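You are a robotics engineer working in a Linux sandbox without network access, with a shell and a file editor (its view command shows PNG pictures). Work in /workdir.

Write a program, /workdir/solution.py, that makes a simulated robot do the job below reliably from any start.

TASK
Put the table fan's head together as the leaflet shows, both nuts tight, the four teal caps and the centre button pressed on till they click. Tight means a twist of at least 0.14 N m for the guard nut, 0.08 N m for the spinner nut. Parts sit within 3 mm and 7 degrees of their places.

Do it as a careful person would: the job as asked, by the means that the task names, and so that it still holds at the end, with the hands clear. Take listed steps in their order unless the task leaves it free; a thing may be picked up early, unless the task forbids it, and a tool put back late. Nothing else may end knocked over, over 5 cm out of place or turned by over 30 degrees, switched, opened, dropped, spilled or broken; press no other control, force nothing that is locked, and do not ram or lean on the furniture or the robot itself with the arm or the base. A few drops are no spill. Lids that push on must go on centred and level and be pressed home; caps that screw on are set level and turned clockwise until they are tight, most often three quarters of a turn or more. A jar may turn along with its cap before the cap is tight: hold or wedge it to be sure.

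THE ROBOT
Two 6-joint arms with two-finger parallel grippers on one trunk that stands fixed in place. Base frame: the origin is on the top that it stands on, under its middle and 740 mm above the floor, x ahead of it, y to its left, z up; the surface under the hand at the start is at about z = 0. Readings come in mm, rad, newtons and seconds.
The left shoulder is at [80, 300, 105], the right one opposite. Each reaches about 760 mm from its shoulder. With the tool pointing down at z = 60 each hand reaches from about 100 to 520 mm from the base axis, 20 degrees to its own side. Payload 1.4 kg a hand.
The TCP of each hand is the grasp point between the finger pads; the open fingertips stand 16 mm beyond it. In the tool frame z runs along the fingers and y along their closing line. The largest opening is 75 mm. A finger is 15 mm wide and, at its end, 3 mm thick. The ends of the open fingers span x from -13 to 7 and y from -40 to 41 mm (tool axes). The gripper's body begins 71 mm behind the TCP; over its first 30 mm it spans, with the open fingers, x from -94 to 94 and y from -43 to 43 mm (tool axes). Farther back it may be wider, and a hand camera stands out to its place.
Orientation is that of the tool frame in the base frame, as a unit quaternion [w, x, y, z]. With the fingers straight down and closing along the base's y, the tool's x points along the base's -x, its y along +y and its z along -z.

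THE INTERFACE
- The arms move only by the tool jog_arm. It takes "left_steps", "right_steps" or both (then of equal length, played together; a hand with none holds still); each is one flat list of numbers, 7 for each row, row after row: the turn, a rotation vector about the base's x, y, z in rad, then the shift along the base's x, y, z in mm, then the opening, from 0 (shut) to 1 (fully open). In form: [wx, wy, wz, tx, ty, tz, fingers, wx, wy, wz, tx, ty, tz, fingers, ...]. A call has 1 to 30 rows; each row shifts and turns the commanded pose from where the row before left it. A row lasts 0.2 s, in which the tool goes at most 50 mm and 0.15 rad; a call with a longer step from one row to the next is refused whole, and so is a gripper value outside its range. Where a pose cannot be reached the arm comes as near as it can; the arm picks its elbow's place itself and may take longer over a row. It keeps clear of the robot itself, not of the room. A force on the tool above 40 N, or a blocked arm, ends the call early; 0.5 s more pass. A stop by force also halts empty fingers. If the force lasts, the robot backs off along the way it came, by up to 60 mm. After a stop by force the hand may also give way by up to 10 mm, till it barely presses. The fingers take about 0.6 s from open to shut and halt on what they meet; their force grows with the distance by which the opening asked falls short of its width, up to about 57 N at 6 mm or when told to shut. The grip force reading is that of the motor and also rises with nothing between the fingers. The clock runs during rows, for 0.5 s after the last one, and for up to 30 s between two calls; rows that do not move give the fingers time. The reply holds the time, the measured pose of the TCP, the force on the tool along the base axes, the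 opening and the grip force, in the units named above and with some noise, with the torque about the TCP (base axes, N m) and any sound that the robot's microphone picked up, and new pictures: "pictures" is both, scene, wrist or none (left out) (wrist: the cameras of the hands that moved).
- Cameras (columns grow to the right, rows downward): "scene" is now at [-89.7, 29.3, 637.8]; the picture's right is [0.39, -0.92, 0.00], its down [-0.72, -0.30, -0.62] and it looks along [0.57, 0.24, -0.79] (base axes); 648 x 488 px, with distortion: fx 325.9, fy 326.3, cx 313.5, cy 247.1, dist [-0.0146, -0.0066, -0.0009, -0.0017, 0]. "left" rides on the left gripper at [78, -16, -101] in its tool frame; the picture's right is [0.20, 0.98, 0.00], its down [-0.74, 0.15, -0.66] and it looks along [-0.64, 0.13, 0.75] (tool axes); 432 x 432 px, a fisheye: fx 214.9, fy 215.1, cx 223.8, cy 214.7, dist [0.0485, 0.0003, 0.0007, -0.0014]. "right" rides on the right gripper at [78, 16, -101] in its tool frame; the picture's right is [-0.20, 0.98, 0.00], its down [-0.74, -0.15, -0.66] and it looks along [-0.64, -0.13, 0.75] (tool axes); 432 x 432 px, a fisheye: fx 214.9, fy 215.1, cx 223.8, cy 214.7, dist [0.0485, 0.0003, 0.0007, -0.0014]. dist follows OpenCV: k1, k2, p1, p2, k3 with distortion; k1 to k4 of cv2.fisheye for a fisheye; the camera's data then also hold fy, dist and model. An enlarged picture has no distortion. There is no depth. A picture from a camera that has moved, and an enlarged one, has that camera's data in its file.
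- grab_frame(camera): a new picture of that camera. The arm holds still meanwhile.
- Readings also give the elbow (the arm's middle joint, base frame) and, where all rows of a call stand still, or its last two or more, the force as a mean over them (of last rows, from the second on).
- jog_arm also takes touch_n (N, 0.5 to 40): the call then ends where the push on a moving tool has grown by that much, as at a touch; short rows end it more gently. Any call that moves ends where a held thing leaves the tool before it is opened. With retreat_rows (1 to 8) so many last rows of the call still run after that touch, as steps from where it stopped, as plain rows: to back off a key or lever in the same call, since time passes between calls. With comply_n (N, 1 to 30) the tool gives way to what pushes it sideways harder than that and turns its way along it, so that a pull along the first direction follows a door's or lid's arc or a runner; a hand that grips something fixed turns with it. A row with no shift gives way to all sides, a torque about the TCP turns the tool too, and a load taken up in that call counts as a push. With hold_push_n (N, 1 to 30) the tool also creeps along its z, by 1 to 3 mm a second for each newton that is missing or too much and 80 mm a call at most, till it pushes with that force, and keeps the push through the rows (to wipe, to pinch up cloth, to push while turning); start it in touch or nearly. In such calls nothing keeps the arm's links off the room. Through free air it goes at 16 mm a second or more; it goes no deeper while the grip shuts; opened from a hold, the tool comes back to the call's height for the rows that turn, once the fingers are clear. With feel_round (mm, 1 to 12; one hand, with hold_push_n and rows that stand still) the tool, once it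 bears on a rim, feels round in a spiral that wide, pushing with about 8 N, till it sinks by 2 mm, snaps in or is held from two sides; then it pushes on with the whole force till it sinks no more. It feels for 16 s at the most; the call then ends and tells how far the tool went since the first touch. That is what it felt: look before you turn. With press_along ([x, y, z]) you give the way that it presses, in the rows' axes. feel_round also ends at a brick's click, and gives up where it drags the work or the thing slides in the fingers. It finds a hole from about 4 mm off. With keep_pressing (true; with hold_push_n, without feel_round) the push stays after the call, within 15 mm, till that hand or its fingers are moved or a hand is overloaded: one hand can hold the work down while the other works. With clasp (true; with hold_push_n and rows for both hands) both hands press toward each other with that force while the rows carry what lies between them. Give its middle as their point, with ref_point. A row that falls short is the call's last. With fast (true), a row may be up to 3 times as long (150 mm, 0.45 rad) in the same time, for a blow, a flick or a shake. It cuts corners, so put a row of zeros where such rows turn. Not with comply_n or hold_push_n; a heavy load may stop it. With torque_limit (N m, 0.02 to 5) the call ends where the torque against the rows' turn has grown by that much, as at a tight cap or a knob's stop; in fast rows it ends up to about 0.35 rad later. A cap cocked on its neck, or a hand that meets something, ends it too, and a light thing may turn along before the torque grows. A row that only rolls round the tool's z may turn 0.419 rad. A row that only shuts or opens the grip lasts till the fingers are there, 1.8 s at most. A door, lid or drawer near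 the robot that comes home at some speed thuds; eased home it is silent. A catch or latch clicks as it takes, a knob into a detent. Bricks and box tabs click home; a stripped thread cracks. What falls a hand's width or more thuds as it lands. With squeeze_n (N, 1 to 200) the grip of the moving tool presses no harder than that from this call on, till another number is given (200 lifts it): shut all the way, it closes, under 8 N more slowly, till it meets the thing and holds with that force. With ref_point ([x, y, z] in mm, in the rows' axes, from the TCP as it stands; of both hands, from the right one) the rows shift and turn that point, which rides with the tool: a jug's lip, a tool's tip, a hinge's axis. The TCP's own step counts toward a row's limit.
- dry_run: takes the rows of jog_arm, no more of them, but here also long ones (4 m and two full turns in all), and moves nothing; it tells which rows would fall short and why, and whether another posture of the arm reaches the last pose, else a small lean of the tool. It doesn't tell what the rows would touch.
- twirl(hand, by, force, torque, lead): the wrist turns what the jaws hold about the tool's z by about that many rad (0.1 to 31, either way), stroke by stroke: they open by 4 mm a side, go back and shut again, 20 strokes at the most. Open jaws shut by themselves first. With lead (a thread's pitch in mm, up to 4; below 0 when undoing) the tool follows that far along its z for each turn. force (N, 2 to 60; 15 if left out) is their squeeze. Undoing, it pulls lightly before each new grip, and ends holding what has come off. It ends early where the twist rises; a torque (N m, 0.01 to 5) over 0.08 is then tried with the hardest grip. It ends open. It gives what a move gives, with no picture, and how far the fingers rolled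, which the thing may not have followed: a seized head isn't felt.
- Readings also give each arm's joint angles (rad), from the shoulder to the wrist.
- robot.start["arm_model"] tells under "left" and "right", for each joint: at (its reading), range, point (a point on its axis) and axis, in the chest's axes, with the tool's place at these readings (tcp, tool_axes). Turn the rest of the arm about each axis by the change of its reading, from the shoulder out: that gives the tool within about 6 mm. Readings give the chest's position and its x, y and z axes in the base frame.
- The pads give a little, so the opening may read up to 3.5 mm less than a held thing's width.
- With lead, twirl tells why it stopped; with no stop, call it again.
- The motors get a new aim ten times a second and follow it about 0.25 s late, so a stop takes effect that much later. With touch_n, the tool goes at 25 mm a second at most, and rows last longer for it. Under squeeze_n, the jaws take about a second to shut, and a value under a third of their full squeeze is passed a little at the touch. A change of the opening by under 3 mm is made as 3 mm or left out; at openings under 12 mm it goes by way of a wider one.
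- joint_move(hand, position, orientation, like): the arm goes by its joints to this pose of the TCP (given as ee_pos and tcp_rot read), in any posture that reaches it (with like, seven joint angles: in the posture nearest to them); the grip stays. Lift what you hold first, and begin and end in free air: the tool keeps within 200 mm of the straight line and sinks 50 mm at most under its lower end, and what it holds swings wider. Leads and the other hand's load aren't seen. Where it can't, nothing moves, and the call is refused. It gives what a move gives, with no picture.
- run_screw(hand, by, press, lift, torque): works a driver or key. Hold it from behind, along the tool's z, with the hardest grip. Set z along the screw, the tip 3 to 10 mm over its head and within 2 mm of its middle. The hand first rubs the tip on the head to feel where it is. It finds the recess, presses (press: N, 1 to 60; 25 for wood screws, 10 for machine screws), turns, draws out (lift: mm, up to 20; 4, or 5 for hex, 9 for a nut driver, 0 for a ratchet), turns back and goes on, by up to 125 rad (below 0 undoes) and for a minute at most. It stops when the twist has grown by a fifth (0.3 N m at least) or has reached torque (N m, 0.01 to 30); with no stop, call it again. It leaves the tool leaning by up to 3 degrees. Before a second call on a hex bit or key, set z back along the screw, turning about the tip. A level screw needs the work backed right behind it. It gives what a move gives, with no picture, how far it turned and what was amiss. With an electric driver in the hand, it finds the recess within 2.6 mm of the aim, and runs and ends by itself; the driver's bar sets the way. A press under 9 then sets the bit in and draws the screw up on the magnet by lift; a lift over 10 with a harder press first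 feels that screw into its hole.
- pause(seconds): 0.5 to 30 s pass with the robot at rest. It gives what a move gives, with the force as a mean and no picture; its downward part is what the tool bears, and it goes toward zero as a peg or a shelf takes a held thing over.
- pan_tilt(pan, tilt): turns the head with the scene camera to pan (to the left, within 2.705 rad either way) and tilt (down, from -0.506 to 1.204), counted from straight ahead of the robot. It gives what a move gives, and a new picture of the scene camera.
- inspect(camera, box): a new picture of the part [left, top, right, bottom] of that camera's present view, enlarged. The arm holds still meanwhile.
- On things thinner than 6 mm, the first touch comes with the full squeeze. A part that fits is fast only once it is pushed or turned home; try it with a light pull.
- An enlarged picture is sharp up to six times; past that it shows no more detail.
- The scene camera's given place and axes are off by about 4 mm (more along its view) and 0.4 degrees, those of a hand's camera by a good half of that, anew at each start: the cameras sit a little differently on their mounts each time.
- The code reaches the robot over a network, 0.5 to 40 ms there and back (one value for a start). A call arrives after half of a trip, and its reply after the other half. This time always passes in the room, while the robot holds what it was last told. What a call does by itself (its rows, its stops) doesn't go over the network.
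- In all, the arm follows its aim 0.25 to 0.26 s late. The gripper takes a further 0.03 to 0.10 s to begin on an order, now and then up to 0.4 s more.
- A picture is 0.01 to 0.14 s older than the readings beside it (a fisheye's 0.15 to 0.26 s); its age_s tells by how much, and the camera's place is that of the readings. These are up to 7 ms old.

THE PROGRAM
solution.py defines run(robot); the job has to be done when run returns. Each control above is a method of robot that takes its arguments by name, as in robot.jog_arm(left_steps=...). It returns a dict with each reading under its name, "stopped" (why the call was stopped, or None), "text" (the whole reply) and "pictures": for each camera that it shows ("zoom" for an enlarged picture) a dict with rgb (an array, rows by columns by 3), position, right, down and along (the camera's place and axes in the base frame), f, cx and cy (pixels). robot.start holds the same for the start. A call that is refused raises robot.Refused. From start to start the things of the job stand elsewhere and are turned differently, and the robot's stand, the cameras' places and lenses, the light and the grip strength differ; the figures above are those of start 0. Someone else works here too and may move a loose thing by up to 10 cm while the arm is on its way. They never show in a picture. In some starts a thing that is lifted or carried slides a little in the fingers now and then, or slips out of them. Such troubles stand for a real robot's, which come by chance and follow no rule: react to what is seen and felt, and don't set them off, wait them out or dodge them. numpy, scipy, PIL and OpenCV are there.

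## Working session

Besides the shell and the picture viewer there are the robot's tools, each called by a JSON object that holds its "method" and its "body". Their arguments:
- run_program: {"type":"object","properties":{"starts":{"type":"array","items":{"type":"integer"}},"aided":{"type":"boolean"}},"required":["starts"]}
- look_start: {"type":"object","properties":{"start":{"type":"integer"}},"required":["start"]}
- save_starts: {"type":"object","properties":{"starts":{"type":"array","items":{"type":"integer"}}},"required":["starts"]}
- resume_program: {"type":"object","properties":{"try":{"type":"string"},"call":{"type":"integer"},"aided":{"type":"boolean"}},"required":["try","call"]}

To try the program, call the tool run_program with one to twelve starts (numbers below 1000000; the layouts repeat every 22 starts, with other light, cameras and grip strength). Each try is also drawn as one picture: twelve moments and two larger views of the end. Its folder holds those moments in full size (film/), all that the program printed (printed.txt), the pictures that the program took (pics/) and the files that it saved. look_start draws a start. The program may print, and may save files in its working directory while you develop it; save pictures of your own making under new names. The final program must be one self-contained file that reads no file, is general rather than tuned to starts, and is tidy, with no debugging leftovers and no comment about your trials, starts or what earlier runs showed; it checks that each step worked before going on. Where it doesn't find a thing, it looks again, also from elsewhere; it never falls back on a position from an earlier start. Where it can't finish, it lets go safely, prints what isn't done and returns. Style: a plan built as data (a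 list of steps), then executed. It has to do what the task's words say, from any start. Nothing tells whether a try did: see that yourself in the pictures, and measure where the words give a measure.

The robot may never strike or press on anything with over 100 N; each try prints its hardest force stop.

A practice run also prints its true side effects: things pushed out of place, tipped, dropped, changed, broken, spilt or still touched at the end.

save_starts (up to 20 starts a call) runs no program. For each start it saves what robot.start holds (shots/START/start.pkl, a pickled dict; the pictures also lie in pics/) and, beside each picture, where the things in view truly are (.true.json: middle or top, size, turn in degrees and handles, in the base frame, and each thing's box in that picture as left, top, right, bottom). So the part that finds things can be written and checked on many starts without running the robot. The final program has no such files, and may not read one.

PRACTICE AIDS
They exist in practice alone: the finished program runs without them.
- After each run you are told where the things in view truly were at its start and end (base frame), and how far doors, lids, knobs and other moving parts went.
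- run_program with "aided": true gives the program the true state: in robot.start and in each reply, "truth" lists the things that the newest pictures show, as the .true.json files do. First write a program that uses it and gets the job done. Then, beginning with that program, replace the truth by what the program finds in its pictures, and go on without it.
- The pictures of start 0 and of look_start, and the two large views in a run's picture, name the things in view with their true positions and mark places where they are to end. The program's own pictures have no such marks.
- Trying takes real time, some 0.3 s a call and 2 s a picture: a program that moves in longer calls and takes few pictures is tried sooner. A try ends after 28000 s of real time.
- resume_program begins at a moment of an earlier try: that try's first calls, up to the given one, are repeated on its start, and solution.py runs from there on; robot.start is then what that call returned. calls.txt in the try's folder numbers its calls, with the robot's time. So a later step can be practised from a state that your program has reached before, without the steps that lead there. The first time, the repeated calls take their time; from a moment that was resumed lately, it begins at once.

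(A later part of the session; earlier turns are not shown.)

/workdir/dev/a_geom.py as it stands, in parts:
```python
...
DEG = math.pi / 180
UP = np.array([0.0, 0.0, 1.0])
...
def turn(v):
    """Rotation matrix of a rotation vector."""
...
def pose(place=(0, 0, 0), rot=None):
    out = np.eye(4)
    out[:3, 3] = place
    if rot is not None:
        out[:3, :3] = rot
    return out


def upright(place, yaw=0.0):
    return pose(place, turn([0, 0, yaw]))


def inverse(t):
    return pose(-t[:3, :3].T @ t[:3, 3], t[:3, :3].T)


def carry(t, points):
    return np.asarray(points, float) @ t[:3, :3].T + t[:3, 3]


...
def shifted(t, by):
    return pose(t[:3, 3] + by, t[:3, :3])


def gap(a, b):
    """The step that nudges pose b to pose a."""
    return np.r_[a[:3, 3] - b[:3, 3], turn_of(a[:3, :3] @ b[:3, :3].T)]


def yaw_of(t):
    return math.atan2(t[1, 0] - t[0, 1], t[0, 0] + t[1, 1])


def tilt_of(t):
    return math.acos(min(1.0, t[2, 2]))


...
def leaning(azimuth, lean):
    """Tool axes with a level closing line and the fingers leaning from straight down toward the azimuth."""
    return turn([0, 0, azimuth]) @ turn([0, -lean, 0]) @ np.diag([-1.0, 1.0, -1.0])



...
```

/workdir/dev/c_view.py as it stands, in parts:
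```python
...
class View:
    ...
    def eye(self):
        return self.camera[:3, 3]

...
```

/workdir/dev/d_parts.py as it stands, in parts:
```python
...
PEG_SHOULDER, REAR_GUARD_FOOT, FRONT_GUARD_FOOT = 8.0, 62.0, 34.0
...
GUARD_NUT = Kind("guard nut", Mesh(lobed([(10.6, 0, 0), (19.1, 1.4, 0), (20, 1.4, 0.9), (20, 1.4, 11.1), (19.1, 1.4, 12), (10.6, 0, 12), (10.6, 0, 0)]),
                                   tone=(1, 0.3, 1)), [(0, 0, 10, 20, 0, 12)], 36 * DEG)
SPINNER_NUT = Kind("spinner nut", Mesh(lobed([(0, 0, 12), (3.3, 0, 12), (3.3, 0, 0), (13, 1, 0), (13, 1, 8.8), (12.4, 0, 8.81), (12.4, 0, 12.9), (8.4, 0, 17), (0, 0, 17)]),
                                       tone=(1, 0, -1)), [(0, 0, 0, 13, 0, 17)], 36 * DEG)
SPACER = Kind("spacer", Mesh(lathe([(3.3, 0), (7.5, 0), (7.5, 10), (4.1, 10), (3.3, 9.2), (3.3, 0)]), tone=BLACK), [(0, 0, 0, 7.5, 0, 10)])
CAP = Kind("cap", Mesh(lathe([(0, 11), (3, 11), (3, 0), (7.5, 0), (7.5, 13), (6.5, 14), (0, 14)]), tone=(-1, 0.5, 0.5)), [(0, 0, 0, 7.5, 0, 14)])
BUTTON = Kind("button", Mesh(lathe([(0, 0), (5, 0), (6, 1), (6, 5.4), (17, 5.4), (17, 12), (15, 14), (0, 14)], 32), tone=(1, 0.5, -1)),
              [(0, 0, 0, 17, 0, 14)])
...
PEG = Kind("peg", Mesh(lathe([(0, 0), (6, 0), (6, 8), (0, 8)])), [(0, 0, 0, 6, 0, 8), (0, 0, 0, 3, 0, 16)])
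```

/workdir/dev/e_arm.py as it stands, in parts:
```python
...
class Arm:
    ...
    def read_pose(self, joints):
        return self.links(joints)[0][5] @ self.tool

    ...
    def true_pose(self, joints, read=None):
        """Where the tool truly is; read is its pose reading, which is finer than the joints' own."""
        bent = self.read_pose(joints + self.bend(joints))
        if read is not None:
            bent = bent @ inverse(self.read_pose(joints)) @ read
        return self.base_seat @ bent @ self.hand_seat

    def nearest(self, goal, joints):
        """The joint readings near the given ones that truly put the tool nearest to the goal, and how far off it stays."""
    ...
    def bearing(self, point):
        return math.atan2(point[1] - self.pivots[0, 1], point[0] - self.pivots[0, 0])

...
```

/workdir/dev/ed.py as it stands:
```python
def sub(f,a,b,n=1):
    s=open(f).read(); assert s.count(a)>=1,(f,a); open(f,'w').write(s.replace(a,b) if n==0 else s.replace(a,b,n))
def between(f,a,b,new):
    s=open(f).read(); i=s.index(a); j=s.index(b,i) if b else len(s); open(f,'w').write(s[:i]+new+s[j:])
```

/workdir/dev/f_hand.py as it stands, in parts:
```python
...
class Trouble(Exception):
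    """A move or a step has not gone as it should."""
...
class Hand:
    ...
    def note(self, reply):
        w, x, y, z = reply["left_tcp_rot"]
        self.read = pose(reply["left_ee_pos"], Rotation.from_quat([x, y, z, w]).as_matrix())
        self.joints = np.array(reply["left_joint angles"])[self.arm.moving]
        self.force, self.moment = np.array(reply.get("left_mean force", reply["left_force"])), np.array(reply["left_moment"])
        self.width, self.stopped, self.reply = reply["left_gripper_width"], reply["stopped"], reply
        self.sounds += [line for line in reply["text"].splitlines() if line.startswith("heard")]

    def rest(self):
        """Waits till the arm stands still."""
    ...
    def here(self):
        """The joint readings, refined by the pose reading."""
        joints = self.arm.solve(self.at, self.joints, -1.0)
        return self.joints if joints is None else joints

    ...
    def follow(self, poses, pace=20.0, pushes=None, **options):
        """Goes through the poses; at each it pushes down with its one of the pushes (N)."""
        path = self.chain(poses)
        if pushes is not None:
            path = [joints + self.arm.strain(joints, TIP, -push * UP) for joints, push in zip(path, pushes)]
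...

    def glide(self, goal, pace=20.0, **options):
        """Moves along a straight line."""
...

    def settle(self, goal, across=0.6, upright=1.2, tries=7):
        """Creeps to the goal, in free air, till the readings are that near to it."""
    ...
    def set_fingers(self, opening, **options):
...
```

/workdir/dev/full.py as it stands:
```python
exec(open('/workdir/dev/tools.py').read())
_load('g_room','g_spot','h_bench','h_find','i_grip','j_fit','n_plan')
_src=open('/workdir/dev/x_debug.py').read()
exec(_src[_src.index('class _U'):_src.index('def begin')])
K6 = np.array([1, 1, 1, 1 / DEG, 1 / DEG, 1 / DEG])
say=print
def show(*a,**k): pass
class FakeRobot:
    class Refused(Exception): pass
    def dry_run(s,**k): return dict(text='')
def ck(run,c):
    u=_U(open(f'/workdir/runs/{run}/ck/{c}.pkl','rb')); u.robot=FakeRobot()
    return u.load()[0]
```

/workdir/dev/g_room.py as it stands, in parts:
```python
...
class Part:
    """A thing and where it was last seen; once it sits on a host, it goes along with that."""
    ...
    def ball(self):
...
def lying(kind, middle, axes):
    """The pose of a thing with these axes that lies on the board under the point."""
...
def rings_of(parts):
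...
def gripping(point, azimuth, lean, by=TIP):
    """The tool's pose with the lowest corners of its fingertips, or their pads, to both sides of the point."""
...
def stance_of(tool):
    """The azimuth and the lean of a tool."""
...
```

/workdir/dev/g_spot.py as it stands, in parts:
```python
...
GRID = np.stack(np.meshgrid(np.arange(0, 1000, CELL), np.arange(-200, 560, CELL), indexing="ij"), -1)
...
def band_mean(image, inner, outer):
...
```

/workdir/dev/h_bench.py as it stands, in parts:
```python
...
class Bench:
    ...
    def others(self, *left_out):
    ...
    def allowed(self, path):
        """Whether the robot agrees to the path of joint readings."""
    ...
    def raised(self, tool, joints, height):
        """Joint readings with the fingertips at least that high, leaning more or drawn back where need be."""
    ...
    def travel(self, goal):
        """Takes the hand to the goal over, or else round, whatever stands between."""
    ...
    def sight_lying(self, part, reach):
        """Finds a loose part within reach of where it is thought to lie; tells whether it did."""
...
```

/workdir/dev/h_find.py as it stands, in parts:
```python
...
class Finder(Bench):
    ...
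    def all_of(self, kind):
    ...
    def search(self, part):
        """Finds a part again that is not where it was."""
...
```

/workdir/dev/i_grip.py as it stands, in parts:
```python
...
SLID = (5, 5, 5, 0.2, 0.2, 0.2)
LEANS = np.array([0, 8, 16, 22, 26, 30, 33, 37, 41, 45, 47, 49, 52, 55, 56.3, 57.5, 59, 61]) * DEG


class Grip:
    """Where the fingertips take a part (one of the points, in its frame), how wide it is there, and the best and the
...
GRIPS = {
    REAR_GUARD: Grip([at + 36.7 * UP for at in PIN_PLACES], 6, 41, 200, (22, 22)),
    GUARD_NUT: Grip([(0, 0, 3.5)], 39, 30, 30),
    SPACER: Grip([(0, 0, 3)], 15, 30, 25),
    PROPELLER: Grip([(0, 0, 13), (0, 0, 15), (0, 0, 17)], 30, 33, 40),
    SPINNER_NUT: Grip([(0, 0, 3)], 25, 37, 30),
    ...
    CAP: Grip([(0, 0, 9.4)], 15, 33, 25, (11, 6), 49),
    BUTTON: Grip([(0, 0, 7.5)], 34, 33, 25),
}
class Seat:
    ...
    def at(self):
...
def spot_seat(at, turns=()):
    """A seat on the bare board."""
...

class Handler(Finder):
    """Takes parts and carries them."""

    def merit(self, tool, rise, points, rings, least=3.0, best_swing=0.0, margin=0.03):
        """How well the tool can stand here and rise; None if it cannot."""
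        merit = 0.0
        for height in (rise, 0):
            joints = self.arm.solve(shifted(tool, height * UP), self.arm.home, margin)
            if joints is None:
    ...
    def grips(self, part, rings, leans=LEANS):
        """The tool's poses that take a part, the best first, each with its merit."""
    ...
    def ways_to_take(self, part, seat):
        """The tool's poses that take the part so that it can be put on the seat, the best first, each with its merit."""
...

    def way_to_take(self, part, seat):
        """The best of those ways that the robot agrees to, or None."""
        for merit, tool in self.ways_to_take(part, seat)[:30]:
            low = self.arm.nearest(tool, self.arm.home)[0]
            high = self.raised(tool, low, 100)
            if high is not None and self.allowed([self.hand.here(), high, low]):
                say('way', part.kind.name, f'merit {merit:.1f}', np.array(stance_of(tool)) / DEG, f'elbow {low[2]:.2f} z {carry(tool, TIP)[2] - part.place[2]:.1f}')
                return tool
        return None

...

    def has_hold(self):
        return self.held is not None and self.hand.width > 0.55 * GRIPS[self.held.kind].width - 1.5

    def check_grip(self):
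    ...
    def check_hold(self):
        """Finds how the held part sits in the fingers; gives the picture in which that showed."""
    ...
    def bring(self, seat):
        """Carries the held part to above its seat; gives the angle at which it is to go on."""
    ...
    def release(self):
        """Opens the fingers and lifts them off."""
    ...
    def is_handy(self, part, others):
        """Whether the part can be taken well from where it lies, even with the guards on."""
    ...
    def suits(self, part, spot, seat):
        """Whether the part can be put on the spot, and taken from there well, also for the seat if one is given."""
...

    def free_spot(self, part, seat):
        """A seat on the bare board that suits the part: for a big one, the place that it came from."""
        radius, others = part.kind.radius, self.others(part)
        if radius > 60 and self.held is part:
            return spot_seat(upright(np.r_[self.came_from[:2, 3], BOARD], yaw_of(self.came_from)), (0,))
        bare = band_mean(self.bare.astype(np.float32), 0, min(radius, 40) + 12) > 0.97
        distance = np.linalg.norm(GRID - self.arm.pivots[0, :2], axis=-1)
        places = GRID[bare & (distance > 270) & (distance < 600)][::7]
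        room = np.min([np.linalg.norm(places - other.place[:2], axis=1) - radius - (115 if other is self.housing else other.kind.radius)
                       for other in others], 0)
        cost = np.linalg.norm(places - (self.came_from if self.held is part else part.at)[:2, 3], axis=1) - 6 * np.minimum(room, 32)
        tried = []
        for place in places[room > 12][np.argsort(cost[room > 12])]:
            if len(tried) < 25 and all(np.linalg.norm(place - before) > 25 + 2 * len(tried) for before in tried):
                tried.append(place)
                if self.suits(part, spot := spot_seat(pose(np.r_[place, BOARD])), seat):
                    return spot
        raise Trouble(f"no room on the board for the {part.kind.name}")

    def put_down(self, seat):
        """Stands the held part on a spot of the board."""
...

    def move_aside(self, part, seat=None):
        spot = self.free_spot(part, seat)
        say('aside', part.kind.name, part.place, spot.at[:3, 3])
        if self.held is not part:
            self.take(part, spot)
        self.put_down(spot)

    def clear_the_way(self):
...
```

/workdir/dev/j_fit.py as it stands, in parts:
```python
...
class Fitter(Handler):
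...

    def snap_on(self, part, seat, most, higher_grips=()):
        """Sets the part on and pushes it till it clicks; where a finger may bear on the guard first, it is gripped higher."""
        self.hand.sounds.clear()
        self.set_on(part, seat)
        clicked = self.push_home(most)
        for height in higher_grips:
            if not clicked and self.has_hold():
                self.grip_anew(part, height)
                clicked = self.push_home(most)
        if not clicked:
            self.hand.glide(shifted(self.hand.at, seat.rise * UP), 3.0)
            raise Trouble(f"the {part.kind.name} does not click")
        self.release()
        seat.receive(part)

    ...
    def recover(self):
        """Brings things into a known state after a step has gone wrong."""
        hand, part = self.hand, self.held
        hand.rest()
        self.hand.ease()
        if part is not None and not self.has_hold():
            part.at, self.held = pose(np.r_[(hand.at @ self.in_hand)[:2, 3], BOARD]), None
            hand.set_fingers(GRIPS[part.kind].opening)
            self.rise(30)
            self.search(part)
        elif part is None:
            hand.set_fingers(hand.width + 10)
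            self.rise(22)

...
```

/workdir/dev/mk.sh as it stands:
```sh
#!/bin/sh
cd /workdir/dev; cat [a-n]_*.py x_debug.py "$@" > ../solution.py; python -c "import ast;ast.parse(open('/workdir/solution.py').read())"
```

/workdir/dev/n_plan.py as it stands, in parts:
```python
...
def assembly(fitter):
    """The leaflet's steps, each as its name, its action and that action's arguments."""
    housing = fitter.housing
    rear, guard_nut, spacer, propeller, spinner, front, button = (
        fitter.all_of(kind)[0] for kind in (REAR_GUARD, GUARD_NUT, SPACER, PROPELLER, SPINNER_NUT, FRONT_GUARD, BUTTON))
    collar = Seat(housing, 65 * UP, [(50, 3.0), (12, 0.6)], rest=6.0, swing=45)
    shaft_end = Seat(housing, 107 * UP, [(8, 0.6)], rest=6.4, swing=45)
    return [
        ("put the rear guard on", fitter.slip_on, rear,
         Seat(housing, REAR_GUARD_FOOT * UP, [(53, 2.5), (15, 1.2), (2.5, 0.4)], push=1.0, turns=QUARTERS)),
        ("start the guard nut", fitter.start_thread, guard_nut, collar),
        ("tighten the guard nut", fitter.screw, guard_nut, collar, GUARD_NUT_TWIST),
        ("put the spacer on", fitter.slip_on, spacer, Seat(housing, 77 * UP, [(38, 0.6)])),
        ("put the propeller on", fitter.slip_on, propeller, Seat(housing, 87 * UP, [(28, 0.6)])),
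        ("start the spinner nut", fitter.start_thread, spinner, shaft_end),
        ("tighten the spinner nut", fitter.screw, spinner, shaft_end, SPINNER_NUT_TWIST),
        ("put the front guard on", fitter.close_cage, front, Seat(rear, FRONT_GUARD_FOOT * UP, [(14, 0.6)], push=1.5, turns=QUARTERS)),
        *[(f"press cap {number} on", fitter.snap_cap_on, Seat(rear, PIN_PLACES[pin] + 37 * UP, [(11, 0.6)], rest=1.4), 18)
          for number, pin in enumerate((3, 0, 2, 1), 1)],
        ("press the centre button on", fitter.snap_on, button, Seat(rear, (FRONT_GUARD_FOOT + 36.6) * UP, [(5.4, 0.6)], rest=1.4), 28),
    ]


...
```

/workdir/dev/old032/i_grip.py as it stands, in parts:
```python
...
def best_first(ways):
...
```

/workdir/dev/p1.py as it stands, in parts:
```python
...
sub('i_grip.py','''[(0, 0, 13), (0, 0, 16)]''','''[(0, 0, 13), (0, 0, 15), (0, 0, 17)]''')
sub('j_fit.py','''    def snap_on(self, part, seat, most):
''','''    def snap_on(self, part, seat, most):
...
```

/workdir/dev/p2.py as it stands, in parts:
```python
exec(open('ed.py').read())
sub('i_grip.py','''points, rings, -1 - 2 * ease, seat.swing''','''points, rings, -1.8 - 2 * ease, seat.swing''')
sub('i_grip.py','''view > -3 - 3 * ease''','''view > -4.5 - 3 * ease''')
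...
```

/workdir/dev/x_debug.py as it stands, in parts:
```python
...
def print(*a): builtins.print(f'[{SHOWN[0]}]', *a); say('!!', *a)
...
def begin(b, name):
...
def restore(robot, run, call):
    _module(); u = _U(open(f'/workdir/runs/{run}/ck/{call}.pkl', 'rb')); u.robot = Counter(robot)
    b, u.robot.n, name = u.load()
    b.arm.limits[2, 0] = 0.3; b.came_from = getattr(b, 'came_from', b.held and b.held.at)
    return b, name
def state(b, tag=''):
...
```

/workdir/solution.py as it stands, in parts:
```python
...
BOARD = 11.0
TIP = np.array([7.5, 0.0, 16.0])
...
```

```bash
cd /workdir/dev; cat > /tmp/e2.py <<'EOF'
exec(open('ed.py').read())
f='i_grip.py'
sub(f,'''56.3, 57.5, 59, 61]) * DEG
''','''56.3, 57.5, 59, 61]) * DEG
OVERTURNED, TUMBLE_LEANS = 55 * DEG, np.array([-34, -22, 0, 22, 37, 48]) * DEG
''')
sub(f,'BUTTON: Grip([(0, 0, 7.5)], 34, 33, 25)','BUTTON: Grip([(0, 0, 9)], 34, 33, 35)')
sub(f,'''class Handler(Finder):''','''def awkwardness(at):
    """How far a part that is let go of in this pose is from standing upright; on its side it is half way there."""
    return np.interp(tilt_of(at) / DEG, (0, 30, 55, 90, 135, 180), (0, 20, 150, 80, 250, 170))


class Handler(Finder):''')
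between(f,'    def way_to_take','    def has_hold','''    def first_allowed(self, ways):
        """The best of the ways to take a part that the robot agrees to, or None."""
        for merit, tool in ways[:30]:
            low = self.arm.nearest(tool, self.arm.home)[0]
            high = self.raised(tool, low, 100)
            if high is not None and self.allowed([self.hand.here(), high, low]):
                say('way', f'merit {merit:.1f}', np.array(stance_of(tool)) / DEG, f'elbow {low[2]:.2f}', carry(tool, TIP))
                return tool
        return None

    def reach_for(self, part, tool):
        """Lowers the open fingers round the part by sight; tells whether it was where the tool's pose takes it."""
        hand, planned, tip = self.hand, part.at, carry(tool, TIP)
        point = min(GRIPS[part.kind].points, key=lambda point: np.linalg.norm(carry(planned, point) - tip))
        hand.opening = GRIPS[part.kind].opening
        self.travel(self.arm.true_pose(self.raised(tool, self.arm.nearest(tool, self.arm.home)[0], tip[2] + 32)))
        for reach, rise in ((12, 15), (4, 0)):
            if not self.sight_lying(part, reach):
                self.rise(20)
                self.search(part)
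                return False
            move = carry(part.at, point) - carry(planned, point)
            goal = shifted(tool, move + rise * UP)
            if np.linalg.norm(move) > 8 or tilt_of(inverse(planned) @ part.at) > 15 * DEG or self.arm.nearest(goal, hand.joints)[1] > 0.1 + rise / 5:
                return False
            hand.settle(goal, *((2.0, 3.0) if rise else (0.7, 1.0)))
        return True

    def pick_up(self, part, tool):
        """Grips the part with the tool in that pose and lifts it; tells whether it did."""
        hand, grip = self.hand, GRIPS[part.kind]
        if not self.reach_for(part, tool):
            return False
        state(self, ' down')
        hand.set_fingers(0, squeeze_n=grip.squeeze)
        state(self, ' shut')
        if abs(hand.width - grip.width + 1) > 3:
            hand.set_fingers(grip.opening)
            self.rise(22)
            return False
        if part.kind is SPACER and not part.fallen and part.place[2] > BOARD + PEG_SHOULDER / 2 and not self.all_of(PEG):
            self.parts.append(Part(PEG, pose(np.r_[part.place[:2], BOARD])))
        self.held, self.in_hand, self.came_from, part.fallen = part, inverse(hand.at) @ part.at, part.at, False
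        self.check_grip()
        hand.glide(shifted(hand.at, 15 * UP), 6.0)
        self.check_hold()
        return True

    def take(self, part, seat):
        """Takes the part and lifts it; where no grip suits the seat, the part is first put in a handier place or pose."""
        for _ in range(8):
            if tilt_of(part.at) > OVERTURNED:
                self.tumble(part)
            elif (tool := self.first_allowed(self.ways_to_take(part, seat))) is not None:
                if self.pick_up(part, tool):
                    return
            elif seat.host.kind is not None:
                self.move_aside(part, seat)
            else:
                break
        raise Trouble(f"no way to take the {part.kind.name}")

''')
between(f,'    def free_spot','    def move_aside','''    def bare_places(self, part):
        """Places on the bare board with room for the part, the nearest and the roomiest first."""
        radius = part.kind.radius
        bare = band_mean(self.bare.astype(np.float32), 0, min(radius, 40) + 12) > 0.97
        distance = np.linalg.norm(GRID - self.arm.pivots[0, :2], axis=-1)
        places = GRID[bare & (distance > 270) & (distance < 600)][::7]
        room = np.min([np.linalg.norm(places - other.place[:2], axis=1) - radius - (115 if other is self.housing else other.kind.radius)
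                       for other in self.others(part)], 0)
        cost = np.linalg.norm(places - (self.came_from if self.held is part else part.at)[:2, 3], axis=1) - 6 * np.minimum(room, 32)
        tried = []
        for place in places[room > 12][np.argsort(cost[room > 12])]:
            if len(tried) < 25 and all(np.linalg.norm(place - before) > 25 + 2 * len(tried) for before in tried):
                tried.append(place)
                yield np.r_[place, BOARD]

    def free_spot(self, part, seat):
        """A seat on the bare board that suits the part: for a big one, the place that it came from."""
        if part.kind.radius > 60 and self.held is part:
            return spot_seat(upright(np.r_[self.came_from[:2, 3], BOARD], yaw_of(self.came_from)), (0,))
        for place in self.bare_places(part):
            if self.suits(part, spot := spot_seat(pose(place)), seat):
                return spot
        raise Trouble(f"no room on the board for the {part.kind.name}")

    def lay_down(self, tool):
        """Lowers the held part onto the board, with the tool in that pose, and lets go of it."""
        part, hand = self.held, self.hand
        hand.settle(shifted(tool, 4 * UP), 2.0, 1.5)
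        tool[:2, 3] = hand.at[:2, 3]
        hand.follow([tool, tool], 3.0, [0, 0.7])
        state(self, ' put')
        self.release()
        if not self.sight_lying(part, 8):
            self.search(part)

''')
sub(f,'''        self.put_down(spot)
''','''        angle = self.bring(spot)
        self.check_hold()
        self.lay_down(spot.at @ upright((0, 0, 0), angle) @ inverse(self.in_hand))

    def turning_place(self, part, points, rings):
        """A bare place for the part, and an azimuth at which the hand can lean far both ways there."""
        for place in self.bare_places(part):
            ways = []
            for azimuth in self.arm.bearing(place) + np.arange(-90, 91, 15) * DEG:
                merits = [self.merit(gripping(place + 7 * UP, azimuth, lean, PAD), 35, points, rings) for lean in TUMBLE_LEANS[[0, -1]]]
                ways.append((None if None in merits else sum(merits), azimuth))
            if best_first(ways) and self.is_handy(Part(part.kind, pose(place)), self.others(part)):
                return place, best_first(ways)[0][1]
        raise Trouble(f"no room on the board to turn the {part.kind.name} over")

    def tumble(self, part):
        """Takes a part that has fallen over and lays it down again, turned toward upright by up to a quarter turn."""
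        points, rings = self.bulk.points(GRIPS[part.kind].opening), rings_of(self.others(part))
        place, facing = self.turning_place(part, points, rings)
        azimuths = math.atan2(part.at[1, 2], part.at[0, 2]) + np.arange(0, 360, 15 if tilt_of(part.at) > 170 * DEG else 180) * DEG
        ways = []
        for tool in (gripping(part.ball[0], azimuth, lean, PAD) for azimuth in azimuths for lean in TUMBLE_LEANS):
            if (merit := self.merit(tool, 8, points, rings, margin=-0.17)) is not None:
                ways.append((merit - min(awkwardness(pose(rot=leaning(0, lean)) @ inverse(tool) @ part.at) for lean in TUMBLE_LEANS), tool))
        tool = self.first_allowed(best_first(ways))
        if tool is None:
            raise Trouble(f"no way to turn the {part.kind.name} over")
        if self.pick_up(part, tool):
            ends = [lying(part.kind, place, leaning(facing, lean * DEG) @ self.in_hand[:3, :3]) for lean in range(-34, 58, 2)]
            for tool in (at @ inverse(self.in_hand) for at in sorted(ends, key=awkwardness)):
                if self.merit(tool, 14, points, rings) is not None:
                    say('tumble', place, np.array(stance_of(tool)) / DEG, tilt_of(tool @ self.in_hand) / DEG)
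                    self.travel(shifted(tool, 14 * UP))
                    part.fallen = True
                    return self.lay_down(tool)
            raise Trouble(f"no way to lay the {part.kind.name} down")
''')
sub('j_fit.py','''            part.at, self.held = pose(np.r_[(hand.at @ self.in_hand)[:2, 3], BOARD]), None
''','''            part.at, self.held = pose(np.r_[(hand.at @ self.in_hand)[:2, 3], BOARD]), None
            part.fallen = part.kind.radius < 30
''')
sub('j_fit.py','def snap_on(self, part, seat, most, higher_grips=()):','def snap_on(self, part, seat, most, higher_grips):')
sub('n_plan.py','rest=1.4), 28),','rest=1.4),\n         22, (10.0, 10.6)),')
sub('x_debug.py',"    b.arm.limits[2, 0] = 0.3;","    for p in b.parts: p.fallen = getattr(p, 'fallen', False)\n    b.arm.limits[2, 0] = 0.3;")
sub('full.py',"    return u.load()[0]","    b=u.load()[0]\n    for p in b.parts: p.fallen=getattr(p,'fallen',False)\n    return b")
EOF
python /tmp/e2.py; cat > v3.py <<'EOF'
exec(open('/workdir/dev/full.py').read())
import time,re
say=lambda *a:None
S=SHOULDER.copy()
for f in sorted(glob.glob('/workdir/runs/04[678]_*/log.txt')):
    run=f.split('/')[3]
    L=re.findall(r'== (.*) call (\d+)',open(f).read())
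    c=[c for n,c in L if n=='put the rear guard on']
    if not c: continue
    b=ck(run,int(c[0])); out=[]
    for p in b.parts:
        if p.kind in GRIPS and np.linalg.norm(p.place[:2]-[60,300])<270:
            r=[]
            for k in (0,1):
                SHOULDER[:]=S*[1,1,1,k,1,k]
                w=b.grips(p,rings_of(b.others(p)),LEANS[:10]); r.append(f'{w[0][0]:.0f}@{stance_of(w[0][1])[0]/DEG:.0f}/{stance_of(w[0][1])[1]/DEG:.0f}' if w else '-')
            if r[0]!=r[1]: out.append(f'{p.kind.name} {p.place[:2].round()} {r}')
    if out: print(run,out,flush=True)
EOF
timeout 550 python v3.py
```

```text
046_start0 ["button [226. 240.] ['18@-20/33', '17@10/33']"]
046_start10 ["button [214. 233.] ['18@-23/33', '17@22/33']"]
046_start11 ["front guard [181. 114.] ['18@-57/33', '18@-42/33']", "button [232. 304.] ['18@1/33', '17@-44/33']"]
046_start12 ["front guard [154.  99.] ['18@-65/33', '18@-50/33']", "button [255. 300.] ['18@0/33', '17@30/33']"]
046_start15 ["button [182. 253.] ['18@-21/33', '9@24/8']"]
046_start16 ["button [258. 216.] ['18@-23/33', '17@7/33']"]
046_start17 ["button [187. 206.] ['18@-36/33', '16@24/33']"]
046_start2 ["button [251. 269.] ['18@-9/33', '17@21/33']"]
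046_start7 ["button [234. 288.] ['18@-4/33', '17@-49/33']"]
046_start8 ["button [233. 252.] ['18@-16/33', '17@14/33']"]
047_start16 ["button [258. 217.] ['18@-23/33', '17@7/33']"]
047_start2 ["button [251. 270.] ['18@-9/33', '17@21/33']"]
047_start23 ["front guard [163. 114.] ['18@-61/33', '17@-31/33']", "button [220. 260.] ['18@-14/33', '17@31/33']"]
047_start26 ["button [224. 187.] ['18@-34/33', '17@-4/33']"]
047_start27 ["button [171. 257.] ['18@-21/33', '3@24/0']"]
047_start28 ["front guard [183. 122.] ['18@-55/33', '17@-25/33']", "button [244. 237.] ['18@-19/33', '17@11/33']"]
047_start29 ["button [233. 289.] ['18@-3/33', '17@42/33']"]
047_start31 ["button [222. 293.] ['18@-2/33', '17@43/33']"]
047_start36 ["button [172.  98.] ['18@-61/33', '18@-46/33']"]
047_start39 ["button [189. 204.] ['18@-37/33', '16@-97/33']"]
047_start40 ["front guard [169. 105.] ['18@-61/33', '18@-46/33']", "button [222. 274.] ['18@-9/33', '17@36/33']"]
048_start16 ["button [259. 214.] ['18@-23/33', '17@7/33']"]
048_start2 ["button [252. 270.] ['18@-9/33', '17@21/33']"]
048_start23 ["front guard [164. 114.] ['18@-61/33', '17@-31/33']", "button [221. 260.] ['18@-14/33', '15@-59/33']"]
048_start28 ["front guard [185. 120.] ['18@-55/33', '18@-40/33']", "button [246. 236.] ['18@-19/33', '17@11/33']"]
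048_start36 ["button [173.  97.] ['18@-61/33', '18@-46/33']"]
048_start45 ["front guard [163. 113.] ['18@-61/33', '17@-31/33']", "button [221. 259.] ['18@-14/33', '17@31/33']"]
048_start48 ["button [224. 189.] ['18@-34/33', '17@-4/33']"]
048_start53 ["button [220. 295.] ['18@-2/33', '16@-62/33']"]
048_start55 ["cap [288. 248.] ['18@-13/33', '18@2/33']", "front guard [179. 115.] ['18@-57/33', '18@-42/33']", "button [230. 305.] ['18@2/33', '17@-43/33']"]
048_start56 ["front guard [153. 101.] ['18@-65/33', '18@-50/33']", "button [253. 302.] ['18@1/33', '17@31/33']"]
048_start63 ["button [221. 309.] ['18@3/33', '16@63/33']"]
```

```bash
cd /workdir/dev; cat > v4.py <<'EOF'
exec(open('/workdir/dev/full.py').read())
b=ck('048_start2',891); A=b.arm
t=gripping(np.array([252.49,268.89,20.82]),-39*DEG,33*DEG); q=A.nearest(t,A.home)[0]; print(q)
links,axes,piv=A.links(q); tcp=A.read_pose(q)[:3,3]
for F,M in (([2.3,4.2,.7],[-.16,.17,-.57]),([.91,3.19,.35],[-.21,-.11,-.44])):
    print((np.cross(axes,(tcp-piv)/1000)@F+axes@M).round(2))
print('read tcp',tcp,'cam',(A.read_pose(q)@b.hand.mount)[:3,3], 'pivots',piv)
print('base seat',gap(A.base_seat,np.eye(4))*K6, A.fix[:6]/DEG)
for run,c,tip,az in (('047_start40',None,(223,272,18),-38.8),('046_start8',None,(233,250,18),-45.2),('047_start27',None,(173,257,16),8.7),('047_start29',None,(235,289,17),-33.4),('048_start55',None,(232,305,19),16.9)):
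    c=sorted(int(os.path.basename(p)[:-4]) for p in glob.glob(f'/workdir/runs/{run}/ck/*.pkl'))[-2]
    b=ck(run,c); A=b.arm; t=gripping(np.array(tip,float),az*DEG,33*DEG); q=A.nearest(t,A.home)[0]
    print(run,q,'read cam',(A.read_pose(q)@b.hand.mount)[:3,3],A.fix[:6]/DEG,gap(A.base_seat,np.eye(4))*K6)
EOF
python v4.py; cd ../runs/048_start2; sed -n '906,925p' calls.txt | tr '\n' ';'; cat printed.txt | tail -30 | cut -c1-250
```

```text
[-0.06 -0.59  2.64  0.72  1.16 -0.71]
[-0.23 -0.12 -0.78 -0.45  0.33 -0.57]
[-0.14 -0.23 -0.52 -0.37  0.16 -0.47]
read tcp [234.55 269.59  30.65] cam [137.5  338.62  74.29] pivots [[ 60.2  300.    64.1 ]
 [ 80.16 301.22 105.  ]
 [-66.46 292.42 324.43]
 [178.11 307.09 264.56]
 [241.32 310.8  209.66]
 [216.89 295.08 165.37]]
base seat [ 0.    0.   -3.72 -0.2  -0.14 -0.  ] [ 1.9  -1.2  -1.57 -3.5   3.36  5.11]
047_start40 [-0.06 -0.73  2.67  0.73  1.2  -0.69] read cam [129.52 344.59  79.39] [-0.06 -0.95  0.76  1.72 -0.76  1.99] [ 0.    0.   -5.72  0.31 -1.02  0.  ]
046_start8 [ 0.06 -0.66  2.67  0.73  1.2  -0.68] read cam [135.26 332.7   74.8 ] [ 0.81 -0.97 -0.36 -1.57 -0.04  2.81] [ 0.    0.   -2.96  0.13 -0.46 -0.  ]
047_start27 [ 0.72 -0.99  2.72  0.98  1.98  0.81] read cam [ 58.94 212.62  80.87] [-0.91 -0.99  0.02  2.54  0.05 -2.33] [ 0.    0.   -6.68  0.33 -0.64  0.  ]
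047_start29 [-0.17 -0.68  2.66  0.72  1.18 -0.7 ] read cam [125.01 351.36  75.55] [ 0.09 -1.09  0.02  0.75  0.05  1.91] [ 0.    0.   -6.3   0.25 -0.68  0.  ]
048_start55 [ 0.11 -0.79  2.7   0.65  1.81  0.4 ] read cam [132.24 245.86  80.02] [-1.59 -1.84 -0.21  3.93 -2.32 -4.43] [ 0.    0.   -8.11  0.55  0.35 -0.  ]
906 1293.6 s jog_arm;907 1294.8 s jog_arm;908 1296.2 s jog_arm;909 1297.0 s jog_arm;910 1297.0 s inspect;911 1297.1 s dry_run;912 1297.3 s dry_run;913 1297.4 s dry_run;914 1297.4 s dry_run;915 1297.6 s dry_run;916 1297.7 s dry_run;917 1297.8 s dry_run;918 1298.0 s dry_run;919 1298.2 s dry_run;920 1298.2 s dry_run;921 1298.2 s dry_run;922 1298.2 s dry_run;923 1298.2 s dry_run;924 1299.2 s pause;925 1300.3 s jog_arm;[273] press the centre button on: no free way for the hand
[273] press the centre button on: no free way for the hand
[287] The fan's head is put together.
```

```bash
cd /workdir/runs; python - <<'EOF'
import cv2,numpy as np
ims=[cv2.imread(f)[200:400,150:400] for f in ('048_start2/film/00_0s.png','048_start2/film/06_459s.png','048_start2/film/10_1150s.png','047_start40/film/00_0s.png')]
ims=[cv2.resize(np.clip(i*1.8,0,255).astype(np.uint8),None,fx=2.4,fy=2.4,interpolation=cv2.INTER_CUBIC) for i in ims]
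cv2.imwrite('/workdir/pics/m.png',np.vstack([np.hstack(ims[:2]),np.hstack(ims[2:])]))
EOF
```

```text
(no output)
```

View /workdir/pics/m.png

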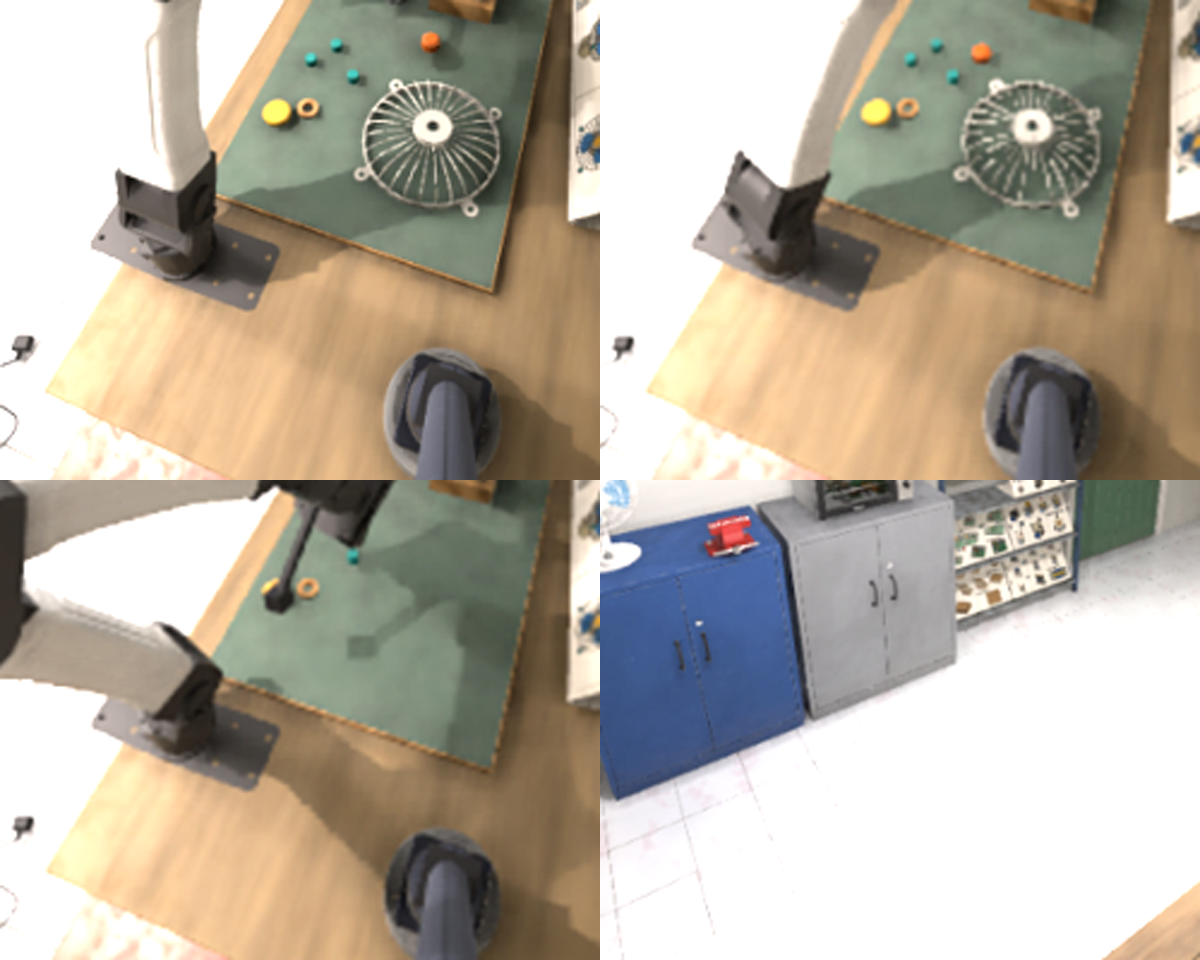

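```bash
cd /workdir/dev; cat > x7.py <<'EOF'

import re
def adopt(robot, runs, step='put the rear guard on'):
    """the post-survey state of an earlier run of this same start"""
    me = robot.start['pictures']['left']
    for name in runs:
        call = int(dict(reversed(re.findall(r'== (.*) call (\d+)', open(f'/workdir/runs/{name}/log.txt').read())))[step])
        b, _ = restore(robot, name, call)
        if abs(b.hand.lens['f'] - me['f']) < 1e-3 and abs(b.hand.lens['cx'] - me['cx']) < 1e-3:
            b.robot.n = 0; b.hand.note(b.robot.pause(seconds=0.5)); b.hand.aim = b.hand.here()
            return name, b
def contact(b):
    h = b.hand; h.opening = 48.0
    b.robot.pan_tilt(pan=1.0, tilt=1.05)
    p = b.all_of(BUTTON)[0]; SHOULDER[3] = 0
    tool = gripping(np.array([252.5, 268.9, 20.8]), -39 * DEG, 33 * DEG)
    b.travel(shifted(tool, 32 * UP))
    for d in ((0, 0, 32), (0, 0, 22), (0, 0, 12), (0, 0, 4), (0, 0, 0), (0, 0, 20), (-10, 0, 20), (-20, 0, 20), (-30, 0, 20), (-30, -10, 20)):
        h.settle(shifted(tool, d), 1.5, 1.5, 3); h.rest(); state(b, f'{d} {h.joints} aim {h.aim}')
        if d in ((0, 0, 0), (-30, -10, 20)):
            r = b.robot.inspect(camera='scene', box=[230, 170, 420, 330]); cv2.imwrite(f'scene{d[0]}.png', r['pictures']['zoom']['rgb'][..., ::-1])
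def tumbling(b, kinds):
    global awkwardness
    right = awkwardness
    for kind in kinds:
        p = b.all_of(kind)[-1]
        try:
            begin(b, 'upset ' + kind.name)
            awkwardness = lambda at: right(at @ pose(rot=turn([math.pi, 0, 0])))
            for k in range(3):
                if k < 1 or kind not in (SPACER, GUARD_NUT):
                    if tilt_of(p.at) < 150 * DEG:
                        UPSET[0] = True; b.tumble(p); say('now', tilt_of(p.at) / DEG)
            awkwardness = right; UPSET[0] = False
            begin(b, 'right ' + kind.name)
            for k in range(4):
                if tilt_of(p.at) > OVERTURNED:
                    b.tumble(p); say('now', tilt_of(p.at) / DEG)
        except Trouble as t:
            print(t); b.recover()
UPSET = [False]
def run(robot):
    try:
        name, b = adopt(robot, ['048_start2', '048_start53', '048_start16', '048_start47', '048_start55'])
        if name == '048_start2': contact(b)
        else: tumbling(b, {'53': (BUTTON, CAP), '16': (CAP, SPINNER_NUT), '47': (SPINNER_NUT, SPACER, GUARD_NUT), '55': (CAP, BUTTON)}[name[-2:]])
    except Exception: print(traceback.format_exc()[-900:])
EOF
sed -i 's/15 if tilt_of(part.at) > 170 \* DEG else 180/15 if abs(part.at[2, 2]) > 0.985 else 180/' i_grip.py
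sh mk.sh x7.py; cat > v5.py <<'EOF'
exec(open('/workdir/dev/full.py').read())
import time,re
for run in ('048_start53','048_start16','048_start47','048_start55'):
    c=dict(reversed(re.findall(r'== (.*) call (\d+)',open(f'/workdir/runs/{run}/log.txt').read())))['put the rear guard on']
    b=ck(run,int(c))
    for kind in (BUTTON,CAP,SPINNER_NUT,SPACER,GUARD_NUT):
        p=b.all_of(kind)[-1]; t=time.time()
        try: pl,az=b.turning_place(p,b.bulk.points(GRIPS[kind].opening),rings_of(b.others(p))); print(run,kind.name,p.place,pl,round((az-b.arm.bearing(pl))/DEG),f'{time.time()-t:.1f}s')
        except Trouble as e: print(run,e,time.time()-t)
EOF
python v5.py
```

```text
048_start53 button [220.32 294.52  10.31] [330. 278.  11.] -75 0.2s
048_start53 cap [380.99 126.13  11.59] [332. 166.  11.] -75 0.4s
048_start53 spinner nut [563.95 270.03  11.71] [362. 282.  11.] 75 0.5s
048_start53 spacer [527.21 259.15  19.4 ] [372. 286.  11.] 75 0.5s
048_start53 guard nut [464.67 264.6   11.33] [360. 236.  11.] -60 0.4s
048_start16 button [258.81 214.44  11.44] [436. 282.  11.] 90 0.3s
048_start16 cap [313.48 256.65  11.55] [424. 292.  11.] 90 0.4s
048_start16 spinner nut [365.2  268.28  11.34] [364. 268.  11.] -75 0.3s
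048_start16 spacer [542.95 262.75  19.35] [436. 288.  11.] 90 0.5s
048_start16 no room on the board to turn the guard nut over 0.25885581970214844
048_start47 button [291.45 209.97  11.86] [370. 270.  11.] 90 0.4s
048_start47 cap [432.05 210.27  11.36] [374. 270.  11.] 90 0.3s
048_start47 spinner nut [390.19 219.76  11.61] [332. 262.  11.] -60 0.4s
048_start47 spacer [546.11 254.61  19.21] [376. 278.  11.] 90 0.5s
048_start47 no room on the board to turn the guard nut over 0.4097626209259033
048_start55 button [230.48 304.89  10.54] [406. 234.  11.] -90 0.8s
048_start55 cap [287.88 248.19  12.1 ] [330. 282.  11.] 75 0.3s
048_start55 spinner nut [381.32 152.03  11.62] [346. 138.  11.] -75 0.4s
048_start55 spacer [520.83 266.98  19.39] [398. 292.  11.] -90 0.5s
048_start55 guard nut [453.99 268.01  12.05] [428. 262.  11.] 75 0.4s
```

```bash
cd /workdir/dev; python - <<'EOF'
exec(open('ed.py').read())
sub('i_grip.py','''        for place in self.bare_places(part):
            ways = []''','''        for place in (*self.bare_places(part), np.r_[part.ball[0][:2], BOARD]):
            ways = []''')
EOF
sh mk.sh x7.py; python -m py_compile ../solution.py
```

```text
(no output)
```

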